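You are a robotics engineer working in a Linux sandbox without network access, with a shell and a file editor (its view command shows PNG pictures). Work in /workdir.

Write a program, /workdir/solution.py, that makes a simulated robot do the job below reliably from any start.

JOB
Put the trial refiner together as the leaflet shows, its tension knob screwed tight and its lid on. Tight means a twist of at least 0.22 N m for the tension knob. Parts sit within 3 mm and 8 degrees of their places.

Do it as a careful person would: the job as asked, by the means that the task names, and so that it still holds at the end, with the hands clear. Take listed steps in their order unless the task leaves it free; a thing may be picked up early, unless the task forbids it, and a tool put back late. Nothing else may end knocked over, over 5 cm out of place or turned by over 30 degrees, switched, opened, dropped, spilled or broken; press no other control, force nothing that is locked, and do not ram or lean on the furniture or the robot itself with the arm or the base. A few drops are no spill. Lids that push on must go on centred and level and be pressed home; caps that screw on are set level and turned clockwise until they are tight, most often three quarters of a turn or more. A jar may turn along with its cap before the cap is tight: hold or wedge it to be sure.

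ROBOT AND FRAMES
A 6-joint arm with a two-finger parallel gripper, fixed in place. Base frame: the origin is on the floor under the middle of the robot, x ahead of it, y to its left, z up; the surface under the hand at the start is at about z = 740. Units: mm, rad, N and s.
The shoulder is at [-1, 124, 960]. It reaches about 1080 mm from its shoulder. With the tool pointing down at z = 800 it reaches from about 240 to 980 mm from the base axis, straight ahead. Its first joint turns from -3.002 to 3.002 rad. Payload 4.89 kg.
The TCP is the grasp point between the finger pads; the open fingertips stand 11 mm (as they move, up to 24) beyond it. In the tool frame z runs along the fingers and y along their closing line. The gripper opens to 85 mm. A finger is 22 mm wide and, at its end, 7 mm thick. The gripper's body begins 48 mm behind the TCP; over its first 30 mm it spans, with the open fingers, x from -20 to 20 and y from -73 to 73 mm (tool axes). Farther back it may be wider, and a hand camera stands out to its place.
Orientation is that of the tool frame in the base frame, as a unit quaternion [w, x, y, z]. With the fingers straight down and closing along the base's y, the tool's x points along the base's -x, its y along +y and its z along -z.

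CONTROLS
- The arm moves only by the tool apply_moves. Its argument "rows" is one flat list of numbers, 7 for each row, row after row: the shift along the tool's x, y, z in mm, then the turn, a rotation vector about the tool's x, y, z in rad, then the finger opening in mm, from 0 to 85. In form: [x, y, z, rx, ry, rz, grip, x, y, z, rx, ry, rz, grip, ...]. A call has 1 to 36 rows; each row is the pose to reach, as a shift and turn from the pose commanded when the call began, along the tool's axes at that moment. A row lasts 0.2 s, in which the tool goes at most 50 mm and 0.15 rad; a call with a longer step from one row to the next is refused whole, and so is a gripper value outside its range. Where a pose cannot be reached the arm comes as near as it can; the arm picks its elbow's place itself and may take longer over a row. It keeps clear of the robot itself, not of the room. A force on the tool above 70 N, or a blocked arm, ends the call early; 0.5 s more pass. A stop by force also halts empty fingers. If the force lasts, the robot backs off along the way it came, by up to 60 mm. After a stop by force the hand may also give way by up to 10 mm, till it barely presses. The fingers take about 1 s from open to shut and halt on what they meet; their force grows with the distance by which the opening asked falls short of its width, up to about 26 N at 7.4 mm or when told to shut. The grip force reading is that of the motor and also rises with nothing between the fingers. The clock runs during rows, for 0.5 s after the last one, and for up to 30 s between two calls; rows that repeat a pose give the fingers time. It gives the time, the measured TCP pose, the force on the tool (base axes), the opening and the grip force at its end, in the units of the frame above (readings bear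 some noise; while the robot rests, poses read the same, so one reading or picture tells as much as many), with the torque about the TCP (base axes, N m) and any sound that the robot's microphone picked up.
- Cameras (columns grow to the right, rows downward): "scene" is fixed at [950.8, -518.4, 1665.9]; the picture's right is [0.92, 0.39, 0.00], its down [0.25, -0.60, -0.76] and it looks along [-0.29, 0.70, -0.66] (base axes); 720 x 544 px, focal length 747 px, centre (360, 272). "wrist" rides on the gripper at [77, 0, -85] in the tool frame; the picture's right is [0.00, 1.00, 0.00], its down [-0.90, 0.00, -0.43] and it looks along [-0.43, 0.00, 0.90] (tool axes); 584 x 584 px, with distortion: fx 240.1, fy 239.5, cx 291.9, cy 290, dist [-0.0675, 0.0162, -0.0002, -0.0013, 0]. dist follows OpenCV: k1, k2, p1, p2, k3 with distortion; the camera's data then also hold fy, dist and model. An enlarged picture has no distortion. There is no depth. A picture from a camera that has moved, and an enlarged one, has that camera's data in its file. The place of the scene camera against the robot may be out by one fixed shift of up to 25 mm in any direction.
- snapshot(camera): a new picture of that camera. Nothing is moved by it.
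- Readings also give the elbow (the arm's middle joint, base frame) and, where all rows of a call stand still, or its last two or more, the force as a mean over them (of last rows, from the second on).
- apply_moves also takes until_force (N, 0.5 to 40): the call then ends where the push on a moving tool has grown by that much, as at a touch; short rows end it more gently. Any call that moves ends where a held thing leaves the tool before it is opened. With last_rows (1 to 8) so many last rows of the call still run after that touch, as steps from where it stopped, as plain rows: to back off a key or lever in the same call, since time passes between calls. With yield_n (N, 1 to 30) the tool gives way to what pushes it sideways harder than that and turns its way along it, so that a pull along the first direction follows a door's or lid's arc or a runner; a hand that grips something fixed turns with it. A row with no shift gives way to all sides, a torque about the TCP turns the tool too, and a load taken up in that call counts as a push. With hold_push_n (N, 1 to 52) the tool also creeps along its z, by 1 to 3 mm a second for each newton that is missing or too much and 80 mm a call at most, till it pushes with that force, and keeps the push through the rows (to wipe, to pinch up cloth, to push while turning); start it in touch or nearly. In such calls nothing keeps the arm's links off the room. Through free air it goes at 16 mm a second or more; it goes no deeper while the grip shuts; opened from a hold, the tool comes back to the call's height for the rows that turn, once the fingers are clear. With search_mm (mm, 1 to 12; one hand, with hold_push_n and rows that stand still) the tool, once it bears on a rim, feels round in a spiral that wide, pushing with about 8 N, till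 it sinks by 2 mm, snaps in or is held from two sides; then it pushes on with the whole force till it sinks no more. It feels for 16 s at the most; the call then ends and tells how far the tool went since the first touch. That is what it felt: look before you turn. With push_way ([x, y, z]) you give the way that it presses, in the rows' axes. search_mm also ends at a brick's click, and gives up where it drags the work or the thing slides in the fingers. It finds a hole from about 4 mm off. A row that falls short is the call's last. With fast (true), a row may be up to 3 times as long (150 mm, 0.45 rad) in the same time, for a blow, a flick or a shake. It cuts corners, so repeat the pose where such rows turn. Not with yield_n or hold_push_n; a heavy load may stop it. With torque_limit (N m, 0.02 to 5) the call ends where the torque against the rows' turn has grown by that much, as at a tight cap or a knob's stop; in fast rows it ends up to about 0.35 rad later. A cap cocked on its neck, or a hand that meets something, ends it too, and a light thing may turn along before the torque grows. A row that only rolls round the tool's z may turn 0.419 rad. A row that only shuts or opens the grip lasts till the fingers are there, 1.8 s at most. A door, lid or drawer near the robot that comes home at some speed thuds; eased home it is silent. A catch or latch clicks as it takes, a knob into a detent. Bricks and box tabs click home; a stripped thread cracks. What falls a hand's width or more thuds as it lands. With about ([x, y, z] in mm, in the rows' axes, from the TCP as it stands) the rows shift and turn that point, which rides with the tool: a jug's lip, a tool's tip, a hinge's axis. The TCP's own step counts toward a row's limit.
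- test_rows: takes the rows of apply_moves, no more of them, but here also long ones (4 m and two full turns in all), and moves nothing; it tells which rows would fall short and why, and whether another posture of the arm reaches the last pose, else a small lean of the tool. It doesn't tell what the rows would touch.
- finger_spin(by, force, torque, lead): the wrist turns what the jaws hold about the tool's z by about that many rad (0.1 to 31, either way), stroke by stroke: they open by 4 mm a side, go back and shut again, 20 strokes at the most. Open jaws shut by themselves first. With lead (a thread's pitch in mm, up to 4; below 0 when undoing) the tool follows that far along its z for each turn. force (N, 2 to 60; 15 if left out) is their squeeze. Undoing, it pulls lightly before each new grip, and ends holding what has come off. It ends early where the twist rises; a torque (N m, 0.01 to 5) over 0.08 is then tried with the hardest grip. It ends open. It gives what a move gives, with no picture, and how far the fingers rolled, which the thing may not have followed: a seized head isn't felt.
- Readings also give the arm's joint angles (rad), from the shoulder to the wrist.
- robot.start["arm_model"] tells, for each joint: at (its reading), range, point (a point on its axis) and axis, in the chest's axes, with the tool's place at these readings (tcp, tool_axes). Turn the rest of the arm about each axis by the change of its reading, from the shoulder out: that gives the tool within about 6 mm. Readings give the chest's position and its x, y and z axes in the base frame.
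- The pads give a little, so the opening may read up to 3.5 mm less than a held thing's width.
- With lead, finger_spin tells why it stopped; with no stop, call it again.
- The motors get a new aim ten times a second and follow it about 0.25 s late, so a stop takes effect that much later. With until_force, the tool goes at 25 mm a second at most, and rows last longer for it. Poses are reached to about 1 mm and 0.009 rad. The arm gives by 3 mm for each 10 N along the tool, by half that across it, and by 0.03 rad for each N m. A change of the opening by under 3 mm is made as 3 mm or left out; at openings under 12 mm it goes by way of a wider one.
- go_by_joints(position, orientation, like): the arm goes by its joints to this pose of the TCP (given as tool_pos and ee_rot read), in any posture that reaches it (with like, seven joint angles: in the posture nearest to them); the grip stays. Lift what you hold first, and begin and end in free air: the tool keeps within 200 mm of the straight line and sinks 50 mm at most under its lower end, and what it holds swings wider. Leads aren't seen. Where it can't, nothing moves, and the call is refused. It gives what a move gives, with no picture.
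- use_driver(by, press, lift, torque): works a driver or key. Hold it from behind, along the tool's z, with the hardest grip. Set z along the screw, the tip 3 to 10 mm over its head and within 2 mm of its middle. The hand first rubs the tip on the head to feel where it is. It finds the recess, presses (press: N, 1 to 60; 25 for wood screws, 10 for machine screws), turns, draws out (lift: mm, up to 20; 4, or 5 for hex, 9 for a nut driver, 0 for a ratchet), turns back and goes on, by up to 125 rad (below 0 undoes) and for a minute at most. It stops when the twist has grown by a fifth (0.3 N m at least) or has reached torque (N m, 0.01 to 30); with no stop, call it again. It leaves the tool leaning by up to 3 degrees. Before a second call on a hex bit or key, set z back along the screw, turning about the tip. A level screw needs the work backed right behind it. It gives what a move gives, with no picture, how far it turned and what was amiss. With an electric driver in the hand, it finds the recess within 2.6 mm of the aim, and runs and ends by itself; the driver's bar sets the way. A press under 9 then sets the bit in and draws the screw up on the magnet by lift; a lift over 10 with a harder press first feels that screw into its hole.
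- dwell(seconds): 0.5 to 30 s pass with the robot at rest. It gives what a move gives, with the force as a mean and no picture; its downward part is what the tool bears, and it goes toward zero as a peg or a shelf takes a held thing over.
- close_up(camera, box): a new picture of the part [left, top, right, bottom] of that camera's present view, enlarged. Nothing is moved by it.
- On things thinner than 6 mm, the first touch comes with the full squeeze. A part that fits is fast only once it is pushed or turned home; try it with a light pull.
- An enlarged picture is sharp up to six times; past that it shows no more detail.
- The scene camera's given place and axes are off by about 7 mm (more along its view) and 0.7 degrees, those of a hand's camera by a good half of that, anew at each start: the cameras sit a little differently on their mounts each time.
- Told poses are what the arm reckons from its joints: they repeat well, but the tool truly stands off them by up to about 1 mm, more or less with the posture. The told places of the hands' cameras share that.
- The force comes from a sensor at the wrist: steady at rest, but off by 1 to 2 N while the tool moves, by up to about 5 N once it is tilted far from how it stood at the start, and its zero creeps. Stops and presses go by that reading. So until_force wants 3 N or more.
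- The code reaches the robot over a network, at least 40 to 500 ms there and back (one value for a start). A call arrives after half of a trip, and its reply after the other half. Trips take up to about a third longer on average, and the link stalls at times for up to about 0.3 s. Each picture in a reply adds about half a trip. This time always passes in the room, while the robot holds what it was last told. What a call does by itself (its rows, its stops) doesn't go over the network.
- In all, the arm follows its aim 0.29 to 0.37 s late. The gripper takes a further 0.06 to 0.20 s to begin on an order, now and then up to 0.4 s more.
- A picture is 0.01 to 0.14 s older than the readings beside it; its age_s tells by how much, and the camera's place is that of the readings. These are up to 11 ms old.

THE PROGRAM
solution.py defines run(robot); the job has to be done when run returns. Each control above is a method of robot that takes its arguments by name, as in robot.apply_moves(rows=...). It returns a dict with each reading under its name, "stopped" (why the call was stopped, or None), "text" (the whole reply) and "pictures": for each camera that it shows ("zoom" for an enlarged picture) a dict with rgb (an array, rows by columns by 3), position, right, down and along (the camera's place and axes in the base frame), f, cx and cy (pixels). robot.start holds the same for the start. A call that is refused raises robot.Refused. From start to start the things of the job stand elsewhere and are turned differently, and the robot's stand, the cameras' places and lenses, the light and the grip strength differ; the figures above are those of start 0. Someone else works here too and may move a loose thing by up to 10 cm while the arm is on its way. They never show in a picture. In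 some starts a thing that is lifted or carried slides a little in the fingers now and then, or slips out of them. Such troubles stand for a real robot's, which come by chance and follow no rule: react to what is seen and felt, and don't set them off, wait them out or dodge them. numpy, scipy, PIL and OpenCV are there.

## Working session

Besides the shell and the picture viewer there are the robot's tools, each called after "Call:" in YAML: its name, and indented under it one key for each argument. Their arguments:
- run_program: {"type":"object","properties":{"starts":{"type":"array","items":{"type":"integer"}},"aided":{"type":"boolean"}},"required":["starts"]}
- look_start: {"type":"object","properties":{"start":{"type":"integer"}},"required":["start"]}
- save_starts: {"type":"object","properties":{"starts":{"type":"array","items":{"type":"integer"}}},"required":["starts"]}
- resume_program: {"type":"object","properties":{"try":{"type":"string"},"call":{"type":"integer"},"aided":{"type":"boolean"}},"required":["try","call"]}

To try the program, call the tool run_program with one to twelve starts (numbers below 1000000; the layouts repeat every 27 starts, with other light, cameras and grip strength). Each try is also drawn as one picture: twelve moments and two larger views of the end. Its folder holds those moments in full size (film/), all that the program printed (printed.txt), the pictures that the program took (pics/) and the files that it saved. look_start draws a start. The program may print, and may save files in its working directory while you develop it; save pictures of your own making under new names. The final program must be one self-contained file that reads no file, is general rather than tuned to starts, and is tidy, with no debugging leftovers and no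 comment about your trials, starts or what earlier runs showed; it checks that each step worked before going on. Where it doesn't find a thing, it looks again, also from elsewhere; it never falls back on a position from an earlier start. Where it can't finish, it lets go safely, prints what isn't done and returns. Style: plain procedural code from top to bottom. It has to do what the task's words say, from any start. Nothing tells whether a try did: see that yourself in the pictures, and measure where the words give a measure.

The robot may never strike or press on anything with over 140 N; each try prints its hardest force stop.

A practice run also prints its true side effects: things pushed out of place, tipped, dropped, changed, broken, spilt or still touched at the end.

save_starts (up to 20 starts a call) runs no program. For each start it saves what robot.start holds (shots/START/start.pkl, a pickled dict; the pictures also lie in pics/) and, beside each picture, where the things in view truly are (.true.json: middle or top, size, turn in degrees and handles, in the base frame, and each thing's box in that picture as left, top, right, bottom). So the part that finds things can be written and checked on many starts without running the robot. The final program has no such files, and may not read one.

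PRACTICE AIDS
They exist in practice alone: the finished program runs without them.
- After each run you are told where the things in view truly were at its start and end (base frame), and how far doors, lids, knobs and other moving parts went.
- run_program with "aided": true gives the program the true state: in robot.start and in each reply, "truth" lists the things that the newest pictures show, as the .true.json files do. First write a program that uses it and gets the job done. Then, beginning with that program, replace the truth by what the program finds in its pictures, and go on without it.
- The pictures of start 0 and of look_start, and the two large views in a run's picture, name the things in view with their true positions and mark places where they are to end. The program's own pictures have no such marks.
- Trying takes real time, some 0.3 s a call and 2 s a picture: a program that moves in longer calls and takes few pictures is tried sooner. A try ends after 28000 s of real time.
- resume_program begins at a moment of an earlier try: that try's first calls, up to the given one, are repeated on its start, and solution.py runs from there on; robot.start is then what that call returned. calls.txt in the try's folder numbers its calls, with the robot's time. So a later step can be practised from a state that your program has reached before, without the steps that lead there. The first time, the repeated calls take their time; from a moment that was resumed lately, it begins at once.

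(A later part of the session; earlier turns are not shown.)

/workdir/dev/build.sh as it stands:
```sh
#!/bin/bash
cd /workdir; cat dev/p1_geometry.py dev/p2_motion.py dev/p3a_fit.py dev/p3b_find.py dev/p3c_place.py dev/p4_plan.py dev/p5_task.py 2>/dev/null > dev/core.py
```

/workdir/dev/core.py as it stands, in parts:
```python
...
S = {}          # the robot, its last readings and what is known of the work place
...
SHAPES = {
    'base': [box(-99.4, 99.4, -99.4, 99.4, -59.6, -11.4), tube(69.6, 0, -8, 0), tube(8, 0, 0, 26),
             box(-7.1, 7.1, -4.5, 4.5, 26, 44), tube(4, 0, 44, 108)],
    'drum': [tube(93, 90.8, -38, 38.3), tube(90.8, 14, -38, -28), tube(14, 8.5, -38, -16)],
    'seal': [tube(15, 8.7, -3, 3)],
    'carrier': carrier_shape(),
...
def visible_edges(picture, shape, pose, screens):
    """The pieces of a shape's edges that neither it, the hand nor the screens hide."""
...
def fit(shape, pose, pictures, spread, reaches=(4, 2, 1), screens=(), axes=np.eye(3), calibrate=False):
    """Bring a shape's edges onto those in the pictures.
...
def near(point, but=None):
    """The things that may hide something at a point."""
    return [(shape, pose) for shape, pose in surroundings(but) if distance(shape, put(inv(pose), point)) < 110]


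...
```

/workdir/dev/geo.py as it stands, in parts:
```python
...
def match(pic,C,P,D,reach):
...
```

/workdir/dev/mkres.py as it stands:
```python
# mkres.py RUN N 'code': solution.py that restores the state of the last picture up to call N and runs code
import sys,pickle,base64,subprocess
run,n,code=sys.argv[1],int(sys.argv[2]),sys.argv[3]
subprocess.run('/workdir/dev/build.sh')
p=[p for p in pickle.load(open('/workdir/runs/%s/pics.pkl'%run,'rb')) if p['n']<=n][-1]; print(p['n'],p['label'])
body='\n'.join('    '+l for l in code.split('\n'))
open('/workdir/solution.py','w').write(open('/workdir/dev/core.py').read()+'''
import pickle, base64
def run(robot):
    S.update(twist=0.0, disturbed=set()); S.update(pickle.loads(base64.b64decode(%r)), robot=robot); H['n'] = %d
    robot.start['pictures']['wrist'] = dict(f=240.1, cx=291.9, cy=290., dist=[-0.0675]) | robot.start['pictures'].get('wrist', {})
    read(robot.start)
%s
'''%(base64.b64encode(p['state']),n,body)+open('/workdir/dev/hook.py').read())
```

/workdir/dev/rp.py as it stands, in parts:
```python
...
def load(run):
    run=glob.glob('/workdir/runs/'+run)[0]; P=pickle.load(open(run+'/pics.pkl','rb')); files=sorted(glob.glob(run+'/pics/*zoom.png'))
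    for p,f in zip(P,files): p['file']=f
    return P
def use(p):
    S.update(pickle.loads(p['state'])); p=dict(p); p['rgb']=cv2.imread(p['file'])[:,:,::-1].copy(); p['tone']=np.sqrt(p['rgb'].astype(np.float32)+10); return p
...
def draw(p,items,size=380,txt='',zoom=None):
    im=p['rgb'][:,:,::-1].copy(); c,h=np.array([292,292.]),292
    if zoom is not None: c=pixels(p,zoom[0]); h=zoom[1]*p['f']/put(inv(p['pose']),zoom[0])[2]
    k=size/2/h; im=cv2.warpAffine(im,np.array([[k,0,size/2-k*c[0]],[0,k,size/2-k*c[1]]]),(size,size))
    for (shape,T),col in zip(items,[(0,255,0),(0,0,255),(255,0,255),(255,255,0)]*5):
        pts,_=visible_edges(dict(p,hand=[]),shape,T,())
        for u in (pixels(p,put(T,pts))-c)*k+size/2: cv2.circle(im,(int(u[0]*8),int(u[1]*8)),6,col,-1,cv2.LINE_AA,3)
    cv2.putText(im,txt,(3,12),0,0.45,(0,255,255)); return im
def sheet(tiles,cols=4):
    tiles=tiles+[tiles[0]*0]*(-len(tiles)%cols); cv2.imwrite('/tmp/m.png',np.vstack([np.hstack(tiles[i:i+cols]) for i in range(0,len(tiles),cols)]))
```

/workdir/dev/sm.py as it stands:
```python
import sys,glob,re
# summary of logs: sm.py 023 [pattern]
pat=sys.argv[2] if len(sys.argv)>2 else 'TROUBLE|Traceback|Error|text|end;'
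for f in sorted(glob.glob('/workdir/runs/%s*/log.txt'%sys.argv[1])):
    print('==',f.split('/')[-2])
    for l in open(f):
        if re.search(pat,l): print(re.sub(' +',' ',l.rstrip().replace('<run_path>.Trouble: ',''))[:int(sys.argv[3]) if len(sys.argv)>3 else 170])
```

```bash
cd /workdir; tail -22 runs/029_start141/log.txt | cut -c1-230 | sed 's/  */ /g'; echo; grep -A26 -m1 "roller measured" runs/029_start135/log.txt | tail -19 | cut -c1-200| sed 's/  */ /g'; grep -B3 -A3 "met some" runs/029_start135/log.txt | cut -c1-200| sed 's/  */ /g'
```

```text
 286 756 follow -1.8 err [ 0.3 -0. -0.3] dyaw -1 tilt 0/0
 288 760 stop apply_moves stopped in row 30: guard [508.3, 459.4, 883.7] [0.2, -0.1, -0.5] 24.2
 288 767 lowered to -0.0
 296 785 seen block 0.93 [ 0.1 -0. 0.7] [-0.3 -0.1 -0.1] | seat err [ 0.3 -0. -0.3] dyaw 0 tilt 0/180
 300 796 spring measured 0.64 err [ 0.5 -0.6 -0.3] dyaw 0 tilt 0/0 moved 0
 300 796 plan seats=1 cost 0.9 lean 0
 305 811 picked 17.9 17.9
 310 822 in hand [0. 0. 0.] [0. 0. 0.] err [ 0.8 0.3 -0.5] dyaw 0 tilt 0/0
 312 824 stop apply_moves stopped in row 24: guard [507.9, 459.4, 906.1] [-0.3, 0.7, 0.0] 17.9
 312 830 lowered to 0.1
 319 846 seen spring 0.94 [-0.3 -0.3 1.4] [-0.4 0.3 -0. ] | seat err [ 1. -0.5 -0.3] dyaw 0 tilt 0/0
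 323 856 collar measured 0.84 err [ 0.6 -0.8 -0.3] dyaw -0 tilt 0/0 moved 0
 323 856 plan seats=1 cost 0.0 lean 0
 328 870 picked 24.2 24.2
 331 880 TROUBLE <run_path>.Trouble: it has slipped out of the fingers
 338 895 seen collar NONE | seat err [15. 73.5 75.7] dyaw 0 tilt 0/0
 338 895 NOT SEATED collar
 354 928 survey leaflet(816,743) board(777,366) lid(440,733) knob(304,811)
 370 961 survey leaflet(816,743) board(777,366) lid(440,731) knob(304,811)
 387 997 survey leaflet(816,743) board(777,366) lid(439,730) knob(307,811)
 387 997 TROUBLE <run_path>.Trouble: the collar could not be found or fitted
 389 1005 end; real 1542 s, cpu 112 s

 155 365 plan seats=1 cost 2.3 lean 1
 160 378 picked 60.0 60.0
 161 378 stop apply_moves stopped in row 6: the held thing left the tool [839.7, 146.5, 824.1] [-2.8, 2.0, 24.9] 3.5
 161 381 TROUBLE <run_path>.Trouble: it has slipped out of the fingers
 168 396 roller measured 0.73 err [1.3 0.1 1.1] dyaw -0 tilt 91/7 moved 1
 168 396 plan seats=1 cost 2.4 lean 1
 173 409 picked 59.5 59.5
 176 414 stop apply_moves stopped in row 9: the held thing left the tool [706.7, 373.0, 962.5] [-0.1, -0.5, -0.5] 15.2
 176 414 text heard: thud
 176 416 TROUBLE <run_path>.Trouble: it has slipped out of the fingers
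 183 432 roller measured 0.78 err [ 0.7 -0.2 0.2] dyaw 1 tilt 90/161 moved 32
 183 432 plan seats=1 cost 3.0 lean 0
 186 440 TROUBLE <run_path>.Trouble: it is not where it was measured
 193 455 roller measured 0.68 err [1. 0.2 0.2] dyaw 1 tilt 90/161 moved 0
 193 455 plan seats=1 cost 3.0 lean 0
 196 464 TROUBLE <run_path>.Trouble: it is not where it was measured
 203 479 roller measured 0.67 err [0.9 0.2 1.7] dyaw 1 tilt 90/161 moved 0
 203 479 plan seats=1 cost 2.6 lean 1
 206 487 TROUBLE <run_path>.Trouble: it is not where it was measured
 88 206 carrier measured 0.86 err [0.9 0.1 0.3] dyaw 1 tilt 0/0 moved 0
 88 206 plan seats=1 cost 1.1 lean 0
 92 213 stop apply_moves stopped in row 9: guard [663.6, 260.1, 781.4] [0.3, 0.0, 1.4] 34.5
 92 216 TROUBLE <run_path>.Trouble: the fingers met something on the way to it
 99 230 carrier measured 0.81 err [0.6 0. 0.3] dyaw 0 tilt 0/0 moved 58
 99 230 plan seats=1 cost 1.1 lean 0
 104 242 picked 24.0 24.0
```

```bash
cd /workdir; for s in 145 152 149; do echo == $s; awk '/seal measured/{p=1} /carrier measured/{p=0} p' runs/029_start$s/log.txt | grep -v plan | cut -c1-170| sed 's/  */ /g'; done; python3 dev/sm.py 029 'picked 2[5-9]|picked 30' | tr '\n' ' ' | sed 's/== 029_start/\n/g' | awk '{printf "%s:", $1; for(i=2;i<=NF;i+=5) printf " %s", $(i+3); print ""}'
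```

```text
== 145
 66 153 seal measured 0.69 err [ 0.9 -1.3 -0.3] dyaw 0 tilt 0/0 moved 1
 71 165 TROUBLE <run_path>.Trouble: it is not in the fingers, which read 24.9 mm
 78 179 seal measured 0.77 err [ 0.4 -1.4 -0.3] dyaw 0 tilt 0/0 moved 1
 84 190 stop apply_moves stopped in row 4: the force on the tool passed its limit at 70 N (the readings are from after the stop) [10.4, 599.6, 769.2] [0.6, 0.0, 2.6]
 84 192 picked 29.7 29.7
 85 194 TROUBLE <run_path>.Trouble: it has slipped out of the fingers
 92 207 seal measured 0.74 err [ 0.7 -1.2 -0.3] dyaw 0 tilt 0/0 moved 5
 98 221 picked 27.6 27.6
 103 231 in hand [0. 0. 0.] [0. 0. 0.] err [ 1. -0.5 -0.4] dyaw 0 tilt 0/0
 105 241 lowered to 15.5
 112 255 seen seal 0.98 [0.2 0.1 4.4] [-0.1 0.4 -0. ] | seat err [ 0.2 -1.3 -2.3] dyaw -0 tilt 0/1
== 152
 66 146 seal measured 0.92 err [-1.8 1.3 -0.5] dyaw 0 tilt 0/0 moved 1
 71 156 stop apply_moves stopped in row 4: the held thing left the tool [839.8, -321.1, 768.3] [0.1, 0.4, 2.1] 23.5
 71 158 TROUBLE <run_path>.Trouble: it is not in the fingers, which read 23.5 mm
 78 170 seal measured 0.96 err [-2. 1.8 -0.5] dyaw -0 tilt 0/0 moved 3
 83 181 picked 28.4 28.4
 88 191 in hand [0. 0. 0.] [0. 0. 0.] err [-0.6 0.5 0. ] dyaw 0 tilt 0/0
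 90 200 lowered to 14.5
 97 214 seen seal 1.00 [-0.2 -0.6 2.7] [-0.3 -0.1 0. ] | seat err [-0.7 2.1 -1.5] dyaw 0 tilt 0/1
== 149
 66 160 seal measured 0.66 err [ 0.9 0.2 -0.5] dyaw 0 tilt 0/0 moved 0
 71 173 picked 27.7 27.7
 74 178 stop apply_moves stopped in row 10: the held thing left the tool [270.4, 598.7, 969.9] [-0.4, -0.2, -0.1] 25.4
 74 178 text heard: thud
 74 181 TROUBLE <run_path>.Trouble: it has slipped out of the fingers
 81 195 seal measured 0.69 err [ 0.9 -0.9 -0.5] dyaw -0 tilt 0/0 moved 50
 86 208 picked 27.7 27.7
 91 217 in hand [0. 0. 0.] [0. 0. 0.] err [-0.3 -0.3 -0.9] dyaw -0 tilt 0/0
 93 228 lowered to 13.8
 100 242 seen seal 1.00 [-0.4 0.4 2.4] [ 0.9 1.5 -0. ] | seat err [-0.2 -0.3 -0.5] dyaw 0 tilt 0/1
:
135: 28.5
141: 29.2
145: 29.7 27.6
146: 29.7
149: 27.7 27.7 26.1 26.1
151: 27.5
152: 28.4 25.7
153: 30.0
156: 30.1 25.5
157: 28.8
159: 28.5
160: 29.2 25.7
```

```bash
cd /workdir; sed -n 66,73p runs/029_start152/calls.txt | cut -c1-260; grep -A1 "seal measured" runs/029_start152/log.txt | grep plan;  sed -n 80,86p runs/029_start145/calls.txt | cut -c1-260; ls runs/029_start152; cd dev; cat > t20.py <<'E'
from rp import *
tiles=[]
for r in ('152','145','149'):
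    A=load('029_start'+r)
    for a in A:
        st=pickle.loads(a['state'])
        if len(st['fitted'])==1 and a['label'] in('grasp','regauge'):
            p=use(a); T=[x for k,x in S['loose'] if k=='seal']; T=T[0] if a['label']=='grasp' else S['tool']@S['held']['held']
            print(r,a['n'],a['label'],S['table'],T[:3,3],S['tool'][:3,3],S['tool'][:3,2],S['offset'])
            tiles.append(draw(p,[(SHAPES['seal'],T)],300,'%s n%d %s'%(r,a['n'],a['label'])))
sheet(tiles,5)
E
python3 t20.py
```

```text
66 146.4 s close_up
67 148.8 s apply_moves
68 153.2 s apply_moves
69 153.2 s close_up
70 156.0 s apply_moves
71 157.5 s apply_moves
72 159.6 s apply_moves
73 161.7 s apply_moves
  66  146   plan seats=1 cost 0.0 lean 0
  78  170   plan seats=1 cost 0.1 lean 0
80 186.2 s apply_moves
81 187.5 s apply_moves
82 187.7 s close_up
83 190.4 s apply_moves
84 192.0 s apply_moves
85 194.0 s apply_moves
86 195.8 s apply_moves
calls.txt
film
film.png
log.txt
pics
pics.pkl
printed.txt
solution.py
152 69 grasp 739.4518114143715 [ 838.21 -320.72  742.47] [ 838.51 -320.65  805.1 ] [ 0. -0. -1.] [-0.7   0.25 -0.04]
152 81 grasp 739.4518114143715 [ 840.02 -318.16  742.47] [ 840.84 -317.85  804.35] [-0.   -0.01 -1.  ] [-0.67  0.34 -0.05]
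152 88 regauge 739.4518114143715 [ 517.43 -599.46  941.04] [ 517.43 -599.34  963.28] [-0. -0. -1.] [-0.73  0.28 -0.04]
145 69 grasp 739.70455290799 [ 11.88 596.72 742.72] [ 11.   596.92 804.8 ] [ 0. -0. -1.] [ 0.55 -0.65 -1.36]
145 82 grasp 739.70455290799 [ 10.45 597.59 742.72] [  9.6  598.28 804.96] [ 0.   -0.01 -1.  ] [ 0.45 -0.65 -1.34]
145 96 grasp 739.70455290799 [  4.68 595.75 742.72] [  4.34 596.42 805.06] [ 0. -0. -1.] [ 0.3  -0.61 -1.37]
145 103 regauge 739.70455290799 [408.01 463.48 940.56] [408.07 463.49 962.65] [-0. -0. -1.] [ 0.44 -0.58 -1.33]
149 69 grasp 739.5343089302746 [ 32.89 753.21 742.55] [ 33.25 753.27 804.53] [-0. -0. -1.] [-0.19  0.65 -0.03]
149 84 grasp 739.5343089302746 [227.87 627.12 742.55] [227.42 627.43 805.17] [-0.  0. -1.] [-0.22  0.6  -0.04]
149 91 regauge 739.5343089302746 [447.68 483.71 940.1 ] [447.74 483.85 963.  ] [-0. -0. -1.] [-0.23  0.65 -0.06]
```

View /tmp/m.png

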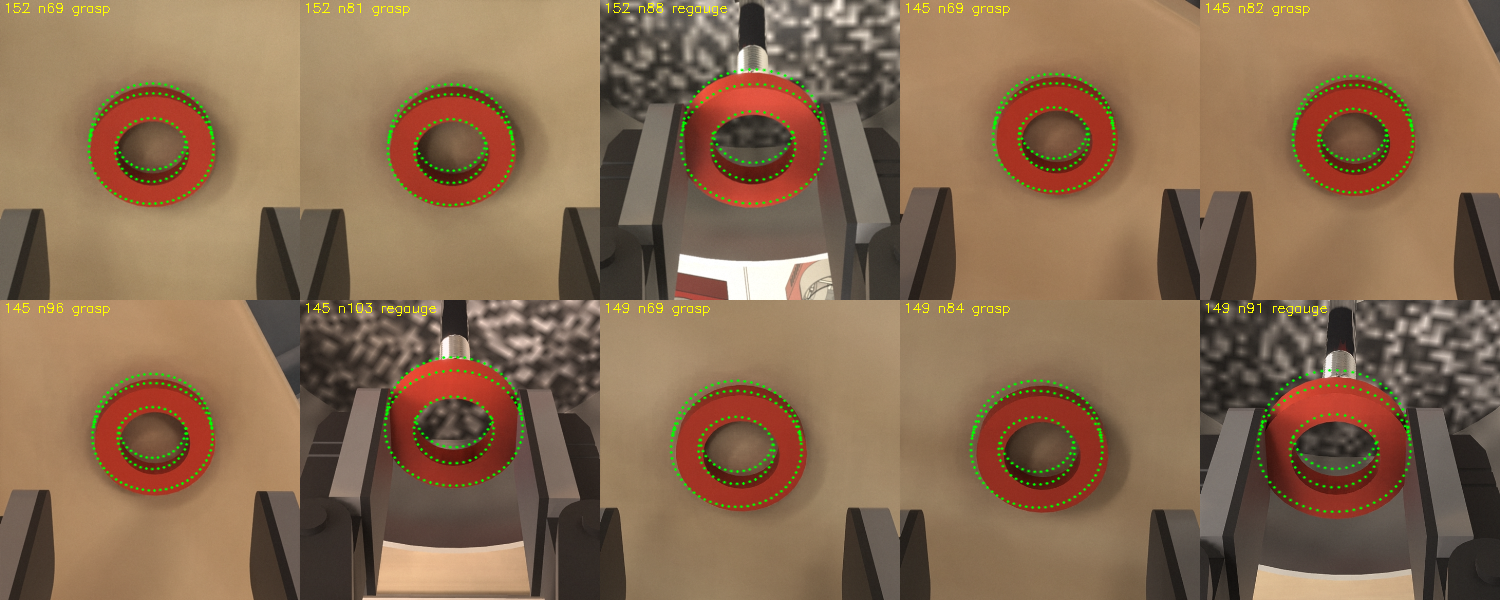

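```bash
cd /workdir; python3 dev/mkres.py 029_start145 69 "
def rep(s):
    r=S['reply']; print(s,'z %.1f'%(S['tool'][2,3]),'w',r['grip_width'],'ff',r['finger_force'],'F',r['ft_force'],(r['stopped'] or '')[:40])
S['grip']=40.0; S['aim']=S['tool']
seal=[p for k,p in S['loose'] if k=='seal'][0]; R=S['aim'].copy(); R[:3,3]=0
def at(z): return shift(seal[0,3],seal[1,3],z)@R
print('table',S['table'])
move(at(770),pace=5,rest=2); rep('770')
move(at(755),pace=0.6,until_force=4); rep('touch'); send([S['aim']]*4); rep('rest')
for z,g in ((764.8,25),(765.8,25),(766.8,25),(764.8,27),(764.8,0),(766,0),(764,25)):
    move(at(772),pace=5); set_grip(40); move(at(z),pace=5,rest=1,until_force=5); rep('down %.1f'%z)
    for k in range(3):
        S['grip']=float(g); send([S['aim']]*(1 if k==0 else 3)); rep('   close %d'%g)
    move(at(z+10),pace=5,rest=2); rep('   lifted'); look(S['tool'][:3,3]-[0,0,22],30)
    move(at(z+0.5),pace=3,rest=1,until_force=5); set_grip(40)
"
```

```text
69 grasp
```

Call:
resume_program:
  try: "029_start145"
  call: 69
  aided: true

```text
start 145: the program ran to its end; ended at 268 s after 73 calls; force stops 0; side effects: none; picture: runs/030_start145/film.png
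truly, at the start (base frame, mm): trial refiner base middle [407.0, 464.0, 829.0], turned -44.0 degrees; refiner drum middle [212.0, 613.0, 778.0], turned 43.0 degrees; spindle seal middle [11.0, 598.0, 743.0], turned -2.0 degrees; stone carrier middle [549.0, 233.0, 749.0], turned -46.0 degrees; granite roller middle [834.0, 355.0, 770.0], turned 130.0 degrees; drum wiper middle [834.0, 236.0, 746.0], turned -114.0 degrees; granite roller middle [612.0, 525.0, 770.0], turned -98.0 degrees; drum wiper middle [763.0, 106.0, 746.0], turned -12.0 degrees; pressure block middle [558.0, 63.0, 747.0], turned -65.0 degrees; tension spring middle [39.0, 754.0, 753.0], turned -51.0 degrees; spring collar middle [621.0, 140.0, 744.0], turned -24.0 degrees; drum lid middle [301.0, 840.0, 754.0], turned 124.0 degrees; tension knob middle [497.0, 677.0, 755.0], turned -44.0 degrees; draining board middle [672.0, 332.0, 752.0], turned -45.0 degrees
truly, at the end (base frame, mm): trial refiner base middle [407.0, 464.0, 829.0], turned -44.0 degrees; refiner drum middle [406.0, 464.0, 848.0], turned 14.0 degrees; spindle seal middle [12.0, 601.0, 743.0], turned 8.0 degrees; stone carrier middle [549.0, 233.0, 749.0], turned -46.0 degrees; granite roller middle [834.0, 355.0, 770.0], turned 130.0 degrees; drum wiper middle [834.0, 236.0, 746.0], turned -114.0 degrees; granite roller middle [612.0, 525.0, 770.0], turned -98.0 degrees; drum wiper middle [763.0, 106.0, 746.0], turned -12.0 degrees; pressure block middle [558.0, 63.0, 747.0], turned -65.0 degrees; tension spring middle [39.0, 754.0, 753.0], turned -51.0 degrees; spring collar middle [621.0, 140.0, 744.0], turned -24.0 degrees; drum lid middle [301.0, 840.0, 754.0], turned 124.0 degrees; tension knob middle [497.0, 677.0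, 755.0], turned -44.0 degrees
table 739.70455290799
770 z 770.2 w 40.8 ff 0.1 F [0.1, 0.4, 0.4] 
touch z 760.6 w 40.8 ff 0.1 F [-0.1, 0.1, 0.4] stopped in row 22: the force on the tool
rest z 760.6 w 40.8 ff 0.4 F [-0.3, 0.1, 0.4] 
down 764.8 z 764.9 w 40.8 ff 0.1 F [0.1, -0.1, 0.5] 
   close 25 z 765.1 w 29.1 ff 18.7 F [0.4, -0.3, 0.6] 
   close 25 z 765.1 w 29.1 ff 19.2 F [0.0, 0.1, 0.5] 
   close 25 z 765.1 w 29.1 ff 18.8 F [-0.1, -0.3, 0.6] 
   lifted z 774.7 w 29.1 ff 18.6 F [0.3, -0.1, -0.1] 
down 765.8 z 765.7 w 39.9 ff 0.0 F [0.0, -0.2, 0.4] 
   close 25 z 768.0 w 25.2 ff 0.0 F [0.2, 0.5, -0.2] stopped in row 1: the held thing left th
   close 25 z 768.2 w 25.2 ff 0.2 F [0.2, 0.0, 0.2] 
   close 25 z 768.2 w 25.2 ff 0.0 F [0.0, 0.0, -0.2] 
   lifted z 775.8 w 25.2 ff 0.0 F [0.1, 0.1, -0.1] 
down 766.8 z 766.9 w 39.9 ff 0.0 F [-0.3, -0.2, -0.3] 
   close 25 z 768.1 w 24.9 ff 0.0 F [0.3, -0.7, 4.3] 
   close 25 z 768.1 w 24.9 ff 0.0 F [0.2, -1.1, 4.3] 
   close 25 z 768.1 w 24.9 ff 0.1 F [0.4, -1.0, 4.6] 
   lifted z 776.9 w 25.2 ff 0.0 F [0.4, 0.1, -0.7] 
down 764.8 z 764.6 w 39.9 ff 0.0 F [-0.2, 0.1, 0.8] 
   close 27 z 764.8 w 28.8 ff 17.6 F [0.5, 0.1, 0.7] 
   close 27 z 764.8 w 28.8 ff 17.0 F [0.0, 0.2, 0.7] 
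   close 27 z 764.8 w 28.8 ff 17.1 F [0.3, -0.1, 0.9] 
   lifted z 774.6 w 28.8 ff 17.3 F [0.2, 0.3, -0.3] 
down 764.8 z 764.2 w 39.9 ff 0.1 F [0.4, 0.0, 0.0] 
   close 0 z 764.2 w 28.8 ff 33.1 F [0.4, -0.2, 0.1] 
   close 0 z 764.2 w 28.8 ff 33.1 F [0.7, -0.1, -0.1] 
   close 0 z 764.2 w 28.8 ff 33.4 F [0.5, -0.1, 0.2] 
   lifted z 774.6 w 28.8 ff 32.6 F [0.0, -0.3, -0.2] 
down 766.0 z 766.5 w 40.5 ff 0.1 F [0.2, -0.1, 0.3] 
   close 0 z 768.0 w 0.0 ff 22.5 F [0.1, -0.6, 5.6] 
   close 0 z 768.0 w 0.0 ff 23.2 F [0.5, -0.4, 5.4] 
   close 0 z 768.0 w 0.0 ff 23.4 F [0.5, -0.7, 5.5] 
   lifted z 773.3 w 0.0 ff 23.1 F [-0.2, 0.2, 0.0] stopped in row 4: the held thing left th
down 764.0 z 763.5 w 39.9 ff 0.0 F [0.1, -0.5, 0.0] 
   close 25 z 764.9 w 27.6 ff 18.3 F [-0.4, -0.8, 0.0] 
   close 25 z 764.9 w 27.6 ff 18.4 F [0.1, -0.5, -0.2] 
   close 25 z 764.9 w 27.6 ff 18.8 F [0.1, -0.5, -0.1] 
   lifted z 774.3 w 27.6 ff 18.9 F [0.3, -0.1, -0.4]
```

```bash
cd /workdir; for f in runs/029*/log.txt runs/028*/log.txt; do grep -B1 "pressed carrier" $f | grep pushed | awk '{printf "%s(%s) ", $4, $NF}'; done; echo; cd dev; cat > t21.py <<'E'
from rp import *
tiles=[]
A=load('029_start141')
for a in A:
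    if a['n']>=323 and a['n']<=338:
        p=use(a); print(a['n'],a['label'],S['tool'][:3,3],S['width'],[(t['name'],t['centre'],t['tilt']) for t in p['truth'] if 'collar' in t['name']])
        tiles.append(draw(p,[],380,'n%d %s'%(a['n'],a['label'])))
sheet(tiles,4)
E
python3 t21.py; sed -n 327,333p ../runs/029_start141/calls.txt
```

```text
70.0(18.1]) 70.0(17.4]) 68.7(16.3]) 70.1(17.7]) 69.8(18.8]) 70.3(18.4]) 69.3(18.8]) 70.5(17.1]) 70.3(16.9]) 70.3(18.1]) 70.4(19.2]) 69.6(18.6]) 70.3(17.0]) 70.4(17.9]) 69.8(17.3]) 70.5(18.2]) 70.6(19.1]) 70.4(17.2]) 70.2(18.1]) 70.0(18.1]) 70.0(18.3]) 70.3(19.9]) 69.6(18.3]) 
323 measure [705.52 134.45 843.87] 85.0 [('spring collar', [704.0, 135.0, 744.0], 0)]
326 grasp [703.97 133.92 805.08] 35.9 [('spring collar', [704.0, 135.0, 744.0], 0)]
336 measure_on_refiner [509.43 459.63 998.93] 85.0 [('spring collar', [494.0, 386.0, 824.0], 0)]
338 measure_on_refiner [509.03 459.16 999.63] 85.0 [('spring collar', [494.0, 386.0, 824.0], 0)]
327 867.5 s apply_moves
328 869.9 s apply_moves
329 872.1 s apply_moves
330 875.9 s apply_moves
331 879.6 s apply_moves
332 882.0 s apply_moves
333 884.5 s apply_moves
```

View /tmp/m.png

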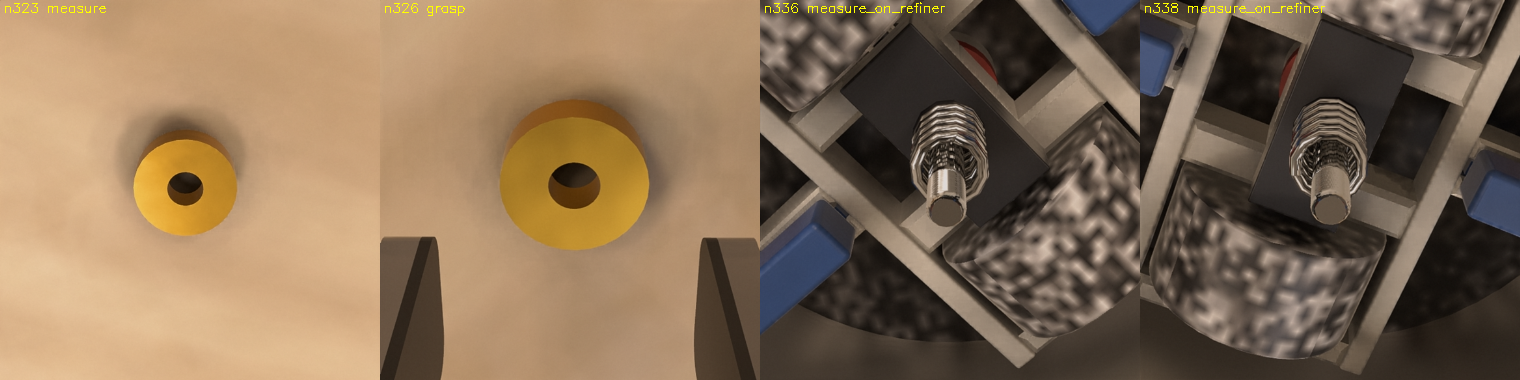

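```bash
cd /workdir; cat > solution.py <<'E'
def run(robot):
    print(robot.start['text'][:700])
    r = robot.close_up(camera='wrist', box=[200, 250, 384, 434])
    r = robot.dwell(seconds=1); print(r['grip_width'], r['finger_force'], r['tool_pos'])
E
python3 dev/sm.py 029 'collar measured|picked 2[3-6]\.[0-9] |slipped|left the' 110 | awk '/==/{printf "\n%s", $2} /collar measured/{c=1} c&&!/measured/&&!/==/{printf " | %s", $0} /==/{c=0}' | sed 's/stop apply_moves stopped in//; s/029_start//'
```

```text
135
141 |  328 870 picked 24.2 24.2 |  331 880 TROUBLE it has slipped out of the fingers
145 |  305 717 picked 24.0 24.0
146 |  272 682 picked 24.0 24.0
149 |  321 793 picked 26.1 26.1 |  322 795 TROUBLE it has slipped out of the fingers |  334 823 picked 26.1 26.1
151 |  299 749 picked 24.0 24.0
152 |  308 700 picked 25.7 25.7
153 |  281 727 picked 23.9 23.9
156 |  309 822 picked 25.5 25.5
157 |  385 881 picked 24.1 24.1
159 |  287 781 picked 24.1 24.1
160 |  322 764 picked 25.7 25.7
```

Call:
resume_program:
  try: "029_start141"
  call: 331
  aided: true

```text
start 141: the program ran to its end; ended at 882 s after 2 calls; force stops 0; side effects: none; picture: runs/031_start141/film.png
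truly, at the start (base frame, mm): trial refiner base middle [509.0, 460.0, 829.0], turned -44.0 degrees; refiner drum middle [239.0, 599.0, 778.0], turned -45.0 degrees; spindle seal middle [191.0, 815.0, 743.0], turned -73.0 degrees; stone carrier middle [619.0, 271.0, 749.0], turned -48.0 degrees; granite roller middle [767.0, 179.0, 770.0], turned -160.0 degrees; drum wiper middle [699.0, 596.0, 746.0], turned -119.0 degrees; granite roller middle [792.0, 64.0, 770.0], turned 78.0 degrees; drum wiper middle [885.0, 148.0, 746.0], turned 104.0 degrees; pressure block middle [971.0, 252.0, 747.0], turned -38.0 degrees; tension spring middle [225.0, 759.0, 753.0], turned -55.0 degrees; spring collar middle [704.0, 135.0, 744.0], turned -156.0 degrees; drum lid middle [440.0, 733.0, 754.0], turned -123.0 degrees; tension knob middle [306.0, 814.0, 755.0], turned 174.0 degrees
truly, at the end (base frame, mm): trial refiner base middle [509.0, 460.0, 829.0], turned -44.0 degrees; refiner drum middle [508.0, 460.0, 848.0], turned -76.0 degrees; spindle seal middle [509.0, 461.0, 835.0], turned -122.0 degrees; stone carrier middle [509.0, 460.0, 847.0], turned -45.0 degrees; granite roller middle [477.0, 491.0, 850.0], turned 136.0 degrees; drum wiper middle [466.0, 418.0, 848.0], turned 134.0 degrees; granite roller middle [540.0, 427.0, 850.0], turned -45.0 degrees; drum wiper middle [550.0, 500.0, 848.0], turned -47.0 degrees; pressure block middle [509.0, 460.0, 863.0], turned -46.0 degrees; tension spring middle [508.0, 460.0, 883.0], turned -99.0 degrees; spring collar middle [494.0, 386.0, 824.0], turned 57.0 degrees; drum lid middle [440.0, 733.0, 754.0], turned -123.0 degrees; tension knob middle [306.0, 814.0, 755.0], turned 174.0 degrees; draining board middle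 [778.0, 368.0, 752.0], turned -45.0 degrees; leaflet middle [816.0, 745.0, 873.0], turned -51.0 degrees
clock: 879.6
tool_pos: [508.6, 459.6, 970.3]
ee_rot: [0.001, -0.269, 0.963, 0.001]
ft_force: [-1.0, 0.2, 0.2]
torque: [0.09, -0.11, -0.01]
grip_width: 21.8
finger_force: 28.4
joint angles: [0.586, 0.389, 0.0, 1.55, 1.943, 1.569, 0.042]
elbow: [191.1, 95.0, 1353.0]
joints allow a turn about the tool's z of: [2.967, -2.967]
chest position: [-0.0, -0.0, 960.0]
chest axes: [[1.0, 0.0001, 0.0], [-0.0001, 1.0, 0.0], [0.0, 0.0, 1.0]]
0.0 30.7 [508.5, 459.7, 970.3]
```

```bash
cd /workdir; python3 - <<'E'
import glob,re,collections
D=collections.defaultdict(list); P=collections.defaultdict(list); G=collections.defaultdict(list)
for f in sorted(glob.glob('runs/029*/log.txt')):
    kind=None; s=''
    for l in open(f):
        m=re.match(r'\s*\d+\s+\d+ (\w+) measured',l)
        if m: kind=m.group(1); s=''
        if 'search_mm' in l: s+='s'
        if 'lowered' in l: D[kind].append(l.split()[-1]+s); s=''
        if 'picked' in l: G[kind].append(f[14:17]+':'+l.split()[-1])
for k in ('drum','seal','collar','lid','wiper'): print(k,'L',' '.join(D[k]));  print('    grip',' '.join(G[k]))
E
grep -h "collar measured" -A2 runs/029_start{145,146,151}/log.txt | cut -c1-120
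```

```text
drum L 1.0 0.5 0.8 0.7 0.6 0.6 1.1 0.8 0.2 1.0 0.9 0.7
    grip 135:4.0 141:3.9 145:3.9 146:3.9 149:3.1 151:4.1 152:4.1 153:2.7 156:3.1 157:3.9 159:4.1 160:4.1
seal L 15.8 14.2 15.5 14.2 13.8 13.7 14.5 14.4 15.8 13.7 13.9 20.8
    grip 135:28.5 141:29.2 145:29.7 145:27.6 146:29.7 149:27.7 149:27.7 151:27.5 152:28.4 153:30.0 156:30.1 157:28.8 159:28.5 160:29.2
collar L -0.2 0.0 0.1 -0.0 1.2 -0.4 -0.3 0.0 -0.1 0.2
    grip 141:24.2 145:24.0 146:24.0 149:26.1 149:26.1 151:24.0 152:25.7 153:23.9 156:25.5 157:24.1 159:24.1 160:25.7
lid L -0.3s -0.3 -0.4 0.1 0.1 0.1 0.9 0.2 -0.1 0.5
    grip 145:53.7 146:54.0 149:53.0 151:54.0 152:53.7 153:52.5 156:53.9 157:54.0 159:52.9 160:52.4
wiper L 25.9 24.4 25.8 24.3 23.9 23.6 26.1 21.2 22.5 24.3 26.0 18.2 25.6 24.0 24.3 25.9 25.7 17.2 26.7 25.5 26.2 25.3
    grip 141:36.7 141:36.7 141:36.7 145:36.9 145:36.9 146:36.9 146:36.9 149:37.1 149:37.1 149:37.1 151:36.7 151:37.3 151:36.7 152:37.3 152:36.7 152:37.3 153:36.8 153:37.2 156:36.8 156:36.8 156:36.8 157:36.7 157:37.2 157:36.7 157:37.2 157:36.7 157:36.7 159:36.6 159:36.6 160:37.3 160:36.7 160:36.7
 300  705 collar measured 0.69 err [ 0.1 -1.4 -0.3] dyaw 0 tilt 0/0 moved 1
 300  705   plan seats=1 cost 0.0 lean 0
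 305  717   picked 24.0 24.0
--
 267  669 collar measured 0.97 err [-0.2 -0.5 -0. ] dyaw -0 tilt 0/0 moved 0
 267  669   plan seats=1 cost 0.0 lean 0
 272  682   picked 24.0 24.0
--
 283  716 collar measured 0.69 err [-1.9  1.3 -0.7] dyaw -0 tilt 0/0 moved 0
 283  716   plan seats=1 cost 0.0 lean 0
 286  724 TROUBLE <run_path>.Trouble: it is not where it was measured
 294  739 collar measured 0.98 err [-2.1  0.9 -0.7] dyaw -0 tilt 0/0 moved 96
 294  739   plan seats=1 cost 2.6 lean 12
 299  749   picked 24.0 24.0
```

```bash
cd /workdir/dev; cat > t22.py <<'E'
from rp import *
tiles=[]
A=load('029_start135')
for a in A:
    if a['label']=='grasp' and (a['n'] in range(184,215) or a['n'] in range(89,93)):
        p=use(a); kind='roller' if a['n']>100 else 'carrier'; pose=min([x for k,x in S['loose'] if k==kind],key=lambda x:norm((x-S['tool'])[:2,3]))
        seen,still=fit(SHAPES[kind],pose,[p],[3,3,.3,.004,.004,.05],(3,2,1),near(pose[:3,3],pose))
        print(a['n'],still,(seen-pose)[:3,3],len(visible_edges(p,SHAPES[kind],pose,near(pose[:3,3],pose))[0]))
        tiles.append(draw(p,[(SHAPES[kind],pose)],380,'n%d %s'%(a['n'],a['label'])))
sheet(tiles,4)
E
python3 t22.py
```

```text
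91 0.8528851 [ 0.25 -0.13 -0.01] 484
186 0.0 [0. 0. 0.] 42
196 0.00021575188 [ 0.01  0.01 -0.  ] 48
206 0.0005976965 [-0.01  0.02 -0.  ] 45
```

View /tmp/m.png

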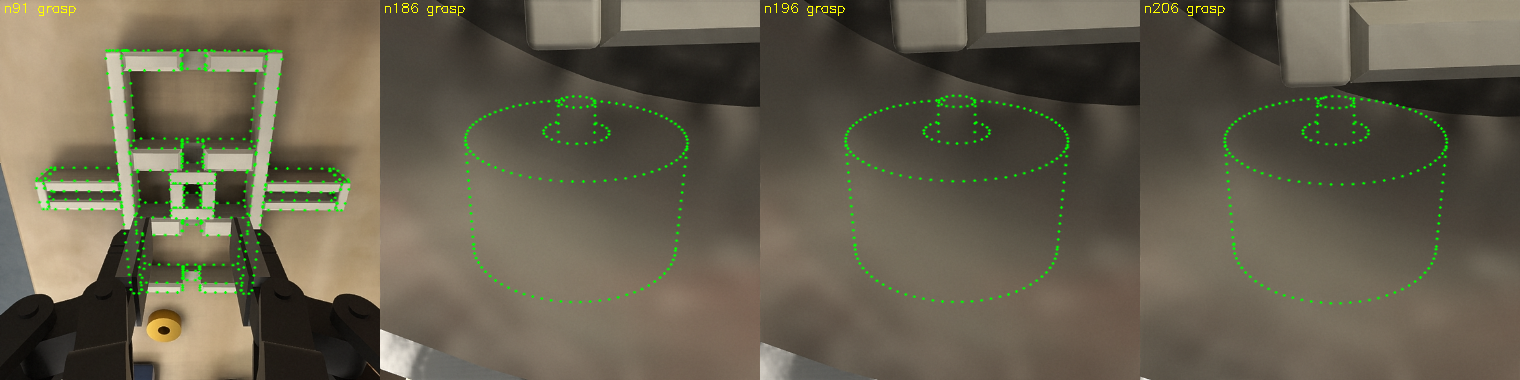

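```bash
cd /workdir; for s in 149 157; do echo == $s; awk '/wiper measured/{p=1} /block measured/{p=0} p' runs/029_start$s/log.txt | grep -v "seen\|follow" | sed 's/  */ /g; s/stop apply_moves stopped in//; s/<run_path>.Trouble: //' | cut -c1-130; done; grep "follow" runs/029_start152/log.txt | tail -4 | cut -c1-150; awk '/twist/{p=1} p' runs/029_start152/log.txt | grep stop | cut -c1-150 | head
```

```text
== 149
 184 460 wiper measured 0.79 err [-0.7 0.1 -0.3] dyaw -1 tilt 81/81 moved 1
 184 460 plan seats=1 cost 3.1 lean 45
 190 478 picked 37.1 37.1
 196 491 TROUBLE it has turned in the fingers
 201 503  row 11: guard [730.9, 83.2, 766.0] [-0.8, -0.7, 2.5] 37.1
 201 506 put down at -0.2
 208 522 wiper measured 0.79 err [-1. 0.6 -0.3] dyaw -1 tilt 81/81 moved 0
 208 522 plan seats=1 cost 3.1 lean 45
 214 540 picked 37.1 37.1
 220 553 in hand [0. 0. 0.] [0. 0. 0.] err [-0.9 0.2 -0.4] dyaw 0 tilt 0/1
 223 559 lowered to 26.1
 234 585 wiper measured 0.75 err [ 0.3 0.4 -2.6] dyaw -1 tilt 81/81 moved 2
 234 585 plan seats=1 cost 6.1 lean 45
 239 599 picked 37.1 37.1
 245 613 in hand [0. 0. 0.] [0. 0. 0.] err [ 0.8 1.4 -1.1] dyaw 2 tilt 0/1
 248 620 lowered to 21.2
== 157
 176 410 wiper measured 0.73 err [0.1 1.8 0.3] dyaw -1 tilt 81/81 moved 2
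 176 410 plan seats=1 cost 6.9 lean 36
 183 430 picked 36.7 36.7
 189 443 TROUBLE it has turned in the fingers
 194 455  row 11: guard [714.8, 556.7, 770.3] [-0.4, -1.3, -0.6] 36.7
 194 458 put down at 3.6
 201 474 wiper measured 0.74 err [0.3 1.6 0.3] dyaw -1 tilt 81/81 moved 1
 201 474 plan seats=1 cost 5.8 lean 36
 208 494 picked 37.2 37.2
 214 507 in hand [0. 0. 0.] [0. 0. 0.] err [-0.7 2. 0.9] dyaw 0 tilt 0/2
 217 510  row 9: guard [535.3, 417.5, 913.2] [-0.6, -1.7, -0.5] 36.7
 220 515 in hand [0. 0. 0.] [0. 0. 0.] err [-1. 2.2 1. ] dyaw -0 tilt 0/2
 223 518  row 9: guard [536.1, 416.6, 913.2] [-0.9, -1.3, -0.7] 36.7
 226 523 in hand [0. 0. 0.] [0. 0. 0.] err [-0.7 1.9 1.3] dyaw -0 tilt 0/2
 229 526  row 9: guard [536.7, 416.1, 914.2] [-0.1, -1.3, -0.2] 36.7
 230 530 TROUBLE it does not go down into its place
 235 541  row 11: guard [716.7, 557.6, 768.3] [0.6, -2.1, 0.1] 36.7
 235 544 put down at 2.1
 242 560 wiper measured 0.74 err [0.8 1.5 0.3] dyaw -1 tilt 81/81 moved 0
 242 560 plan seats=1 cost 4.6 lean 36
 249 578 picked 36.7 36.7
 251 580  row 8: the held thing left the tool [709.7, 548.8, 1014.5] [0.1, -1.6, -1.0] 0.0
 251 580 text heard: thud
 251 583 TROUBLE it has slipped out of the fingers
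 261 601 wiper measured 0.83 err [-0. 0.5 0.3] dyaw -1 tilt 81/81 moved 41
 261 601 plan seats=0 cost 8.2 lean 15
 268 624 picked 37.2 37.2
 273 634  row 11: guard [351.2, 541.5, 768.0] [0.7, -0.6, -0.3] 37.2
 273 637 put down at -0.1
 281 653 wiper measured 0.83 err [1. 1.6 0.3] dyaw -0 tilt 81/81 moved 0
 281 653 plan seats=1 cost 4.1 lean 45
 286 665 picked 36.7 36.7
 291 674 in hand [0. 0. 0.] [0. 0. 0.] err [0.6 0.7 0.4] dyaw 0 tilt 0/0
 294 680 lowered to 25.7
 306 705 wiper measured 0.78 err [0.6 0.9 0.3] dyaw -1 tilt 81/81 moved 2
 306 705 plan seats=1 cost 5.8 lean 45
 311 718 picked 36.7 36.7
 316 729 in hand [0. 0. 0.] [0. 0. 0.] err [-0. 1.1 0.1] dyaw -0 tilt 0/1
 319 735 lowered to 17.2
 367  994   follow -6.5 err [-0.5  1.5 -0.5] dyaw 0 tilt 0/0 er base -139 carrier 34 on knob -127
 381 1024   follow -3.0 err [-0.6  1.4 -0.5] dyaw -0 tilt 0/0 er base -139 carrier 38 on knob -124
 395 1055   follow -2.8 err [-0.5  1.4 -0.5] dyaw -0 tilt 0/0 er base -139 carrier 38 on knob -124
 409 1086   follow -1.2 err [-1.2  1.4 -0.5] dyaw 1 tilt 0/0 er base -139 carrier 39 on knob -122
 344  939    stop finger_spin the twist at the wrist rose to the torque asked for [518.5, -600.1, 947.9] [-0.2, -0.6, 0.0] 48.1
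```

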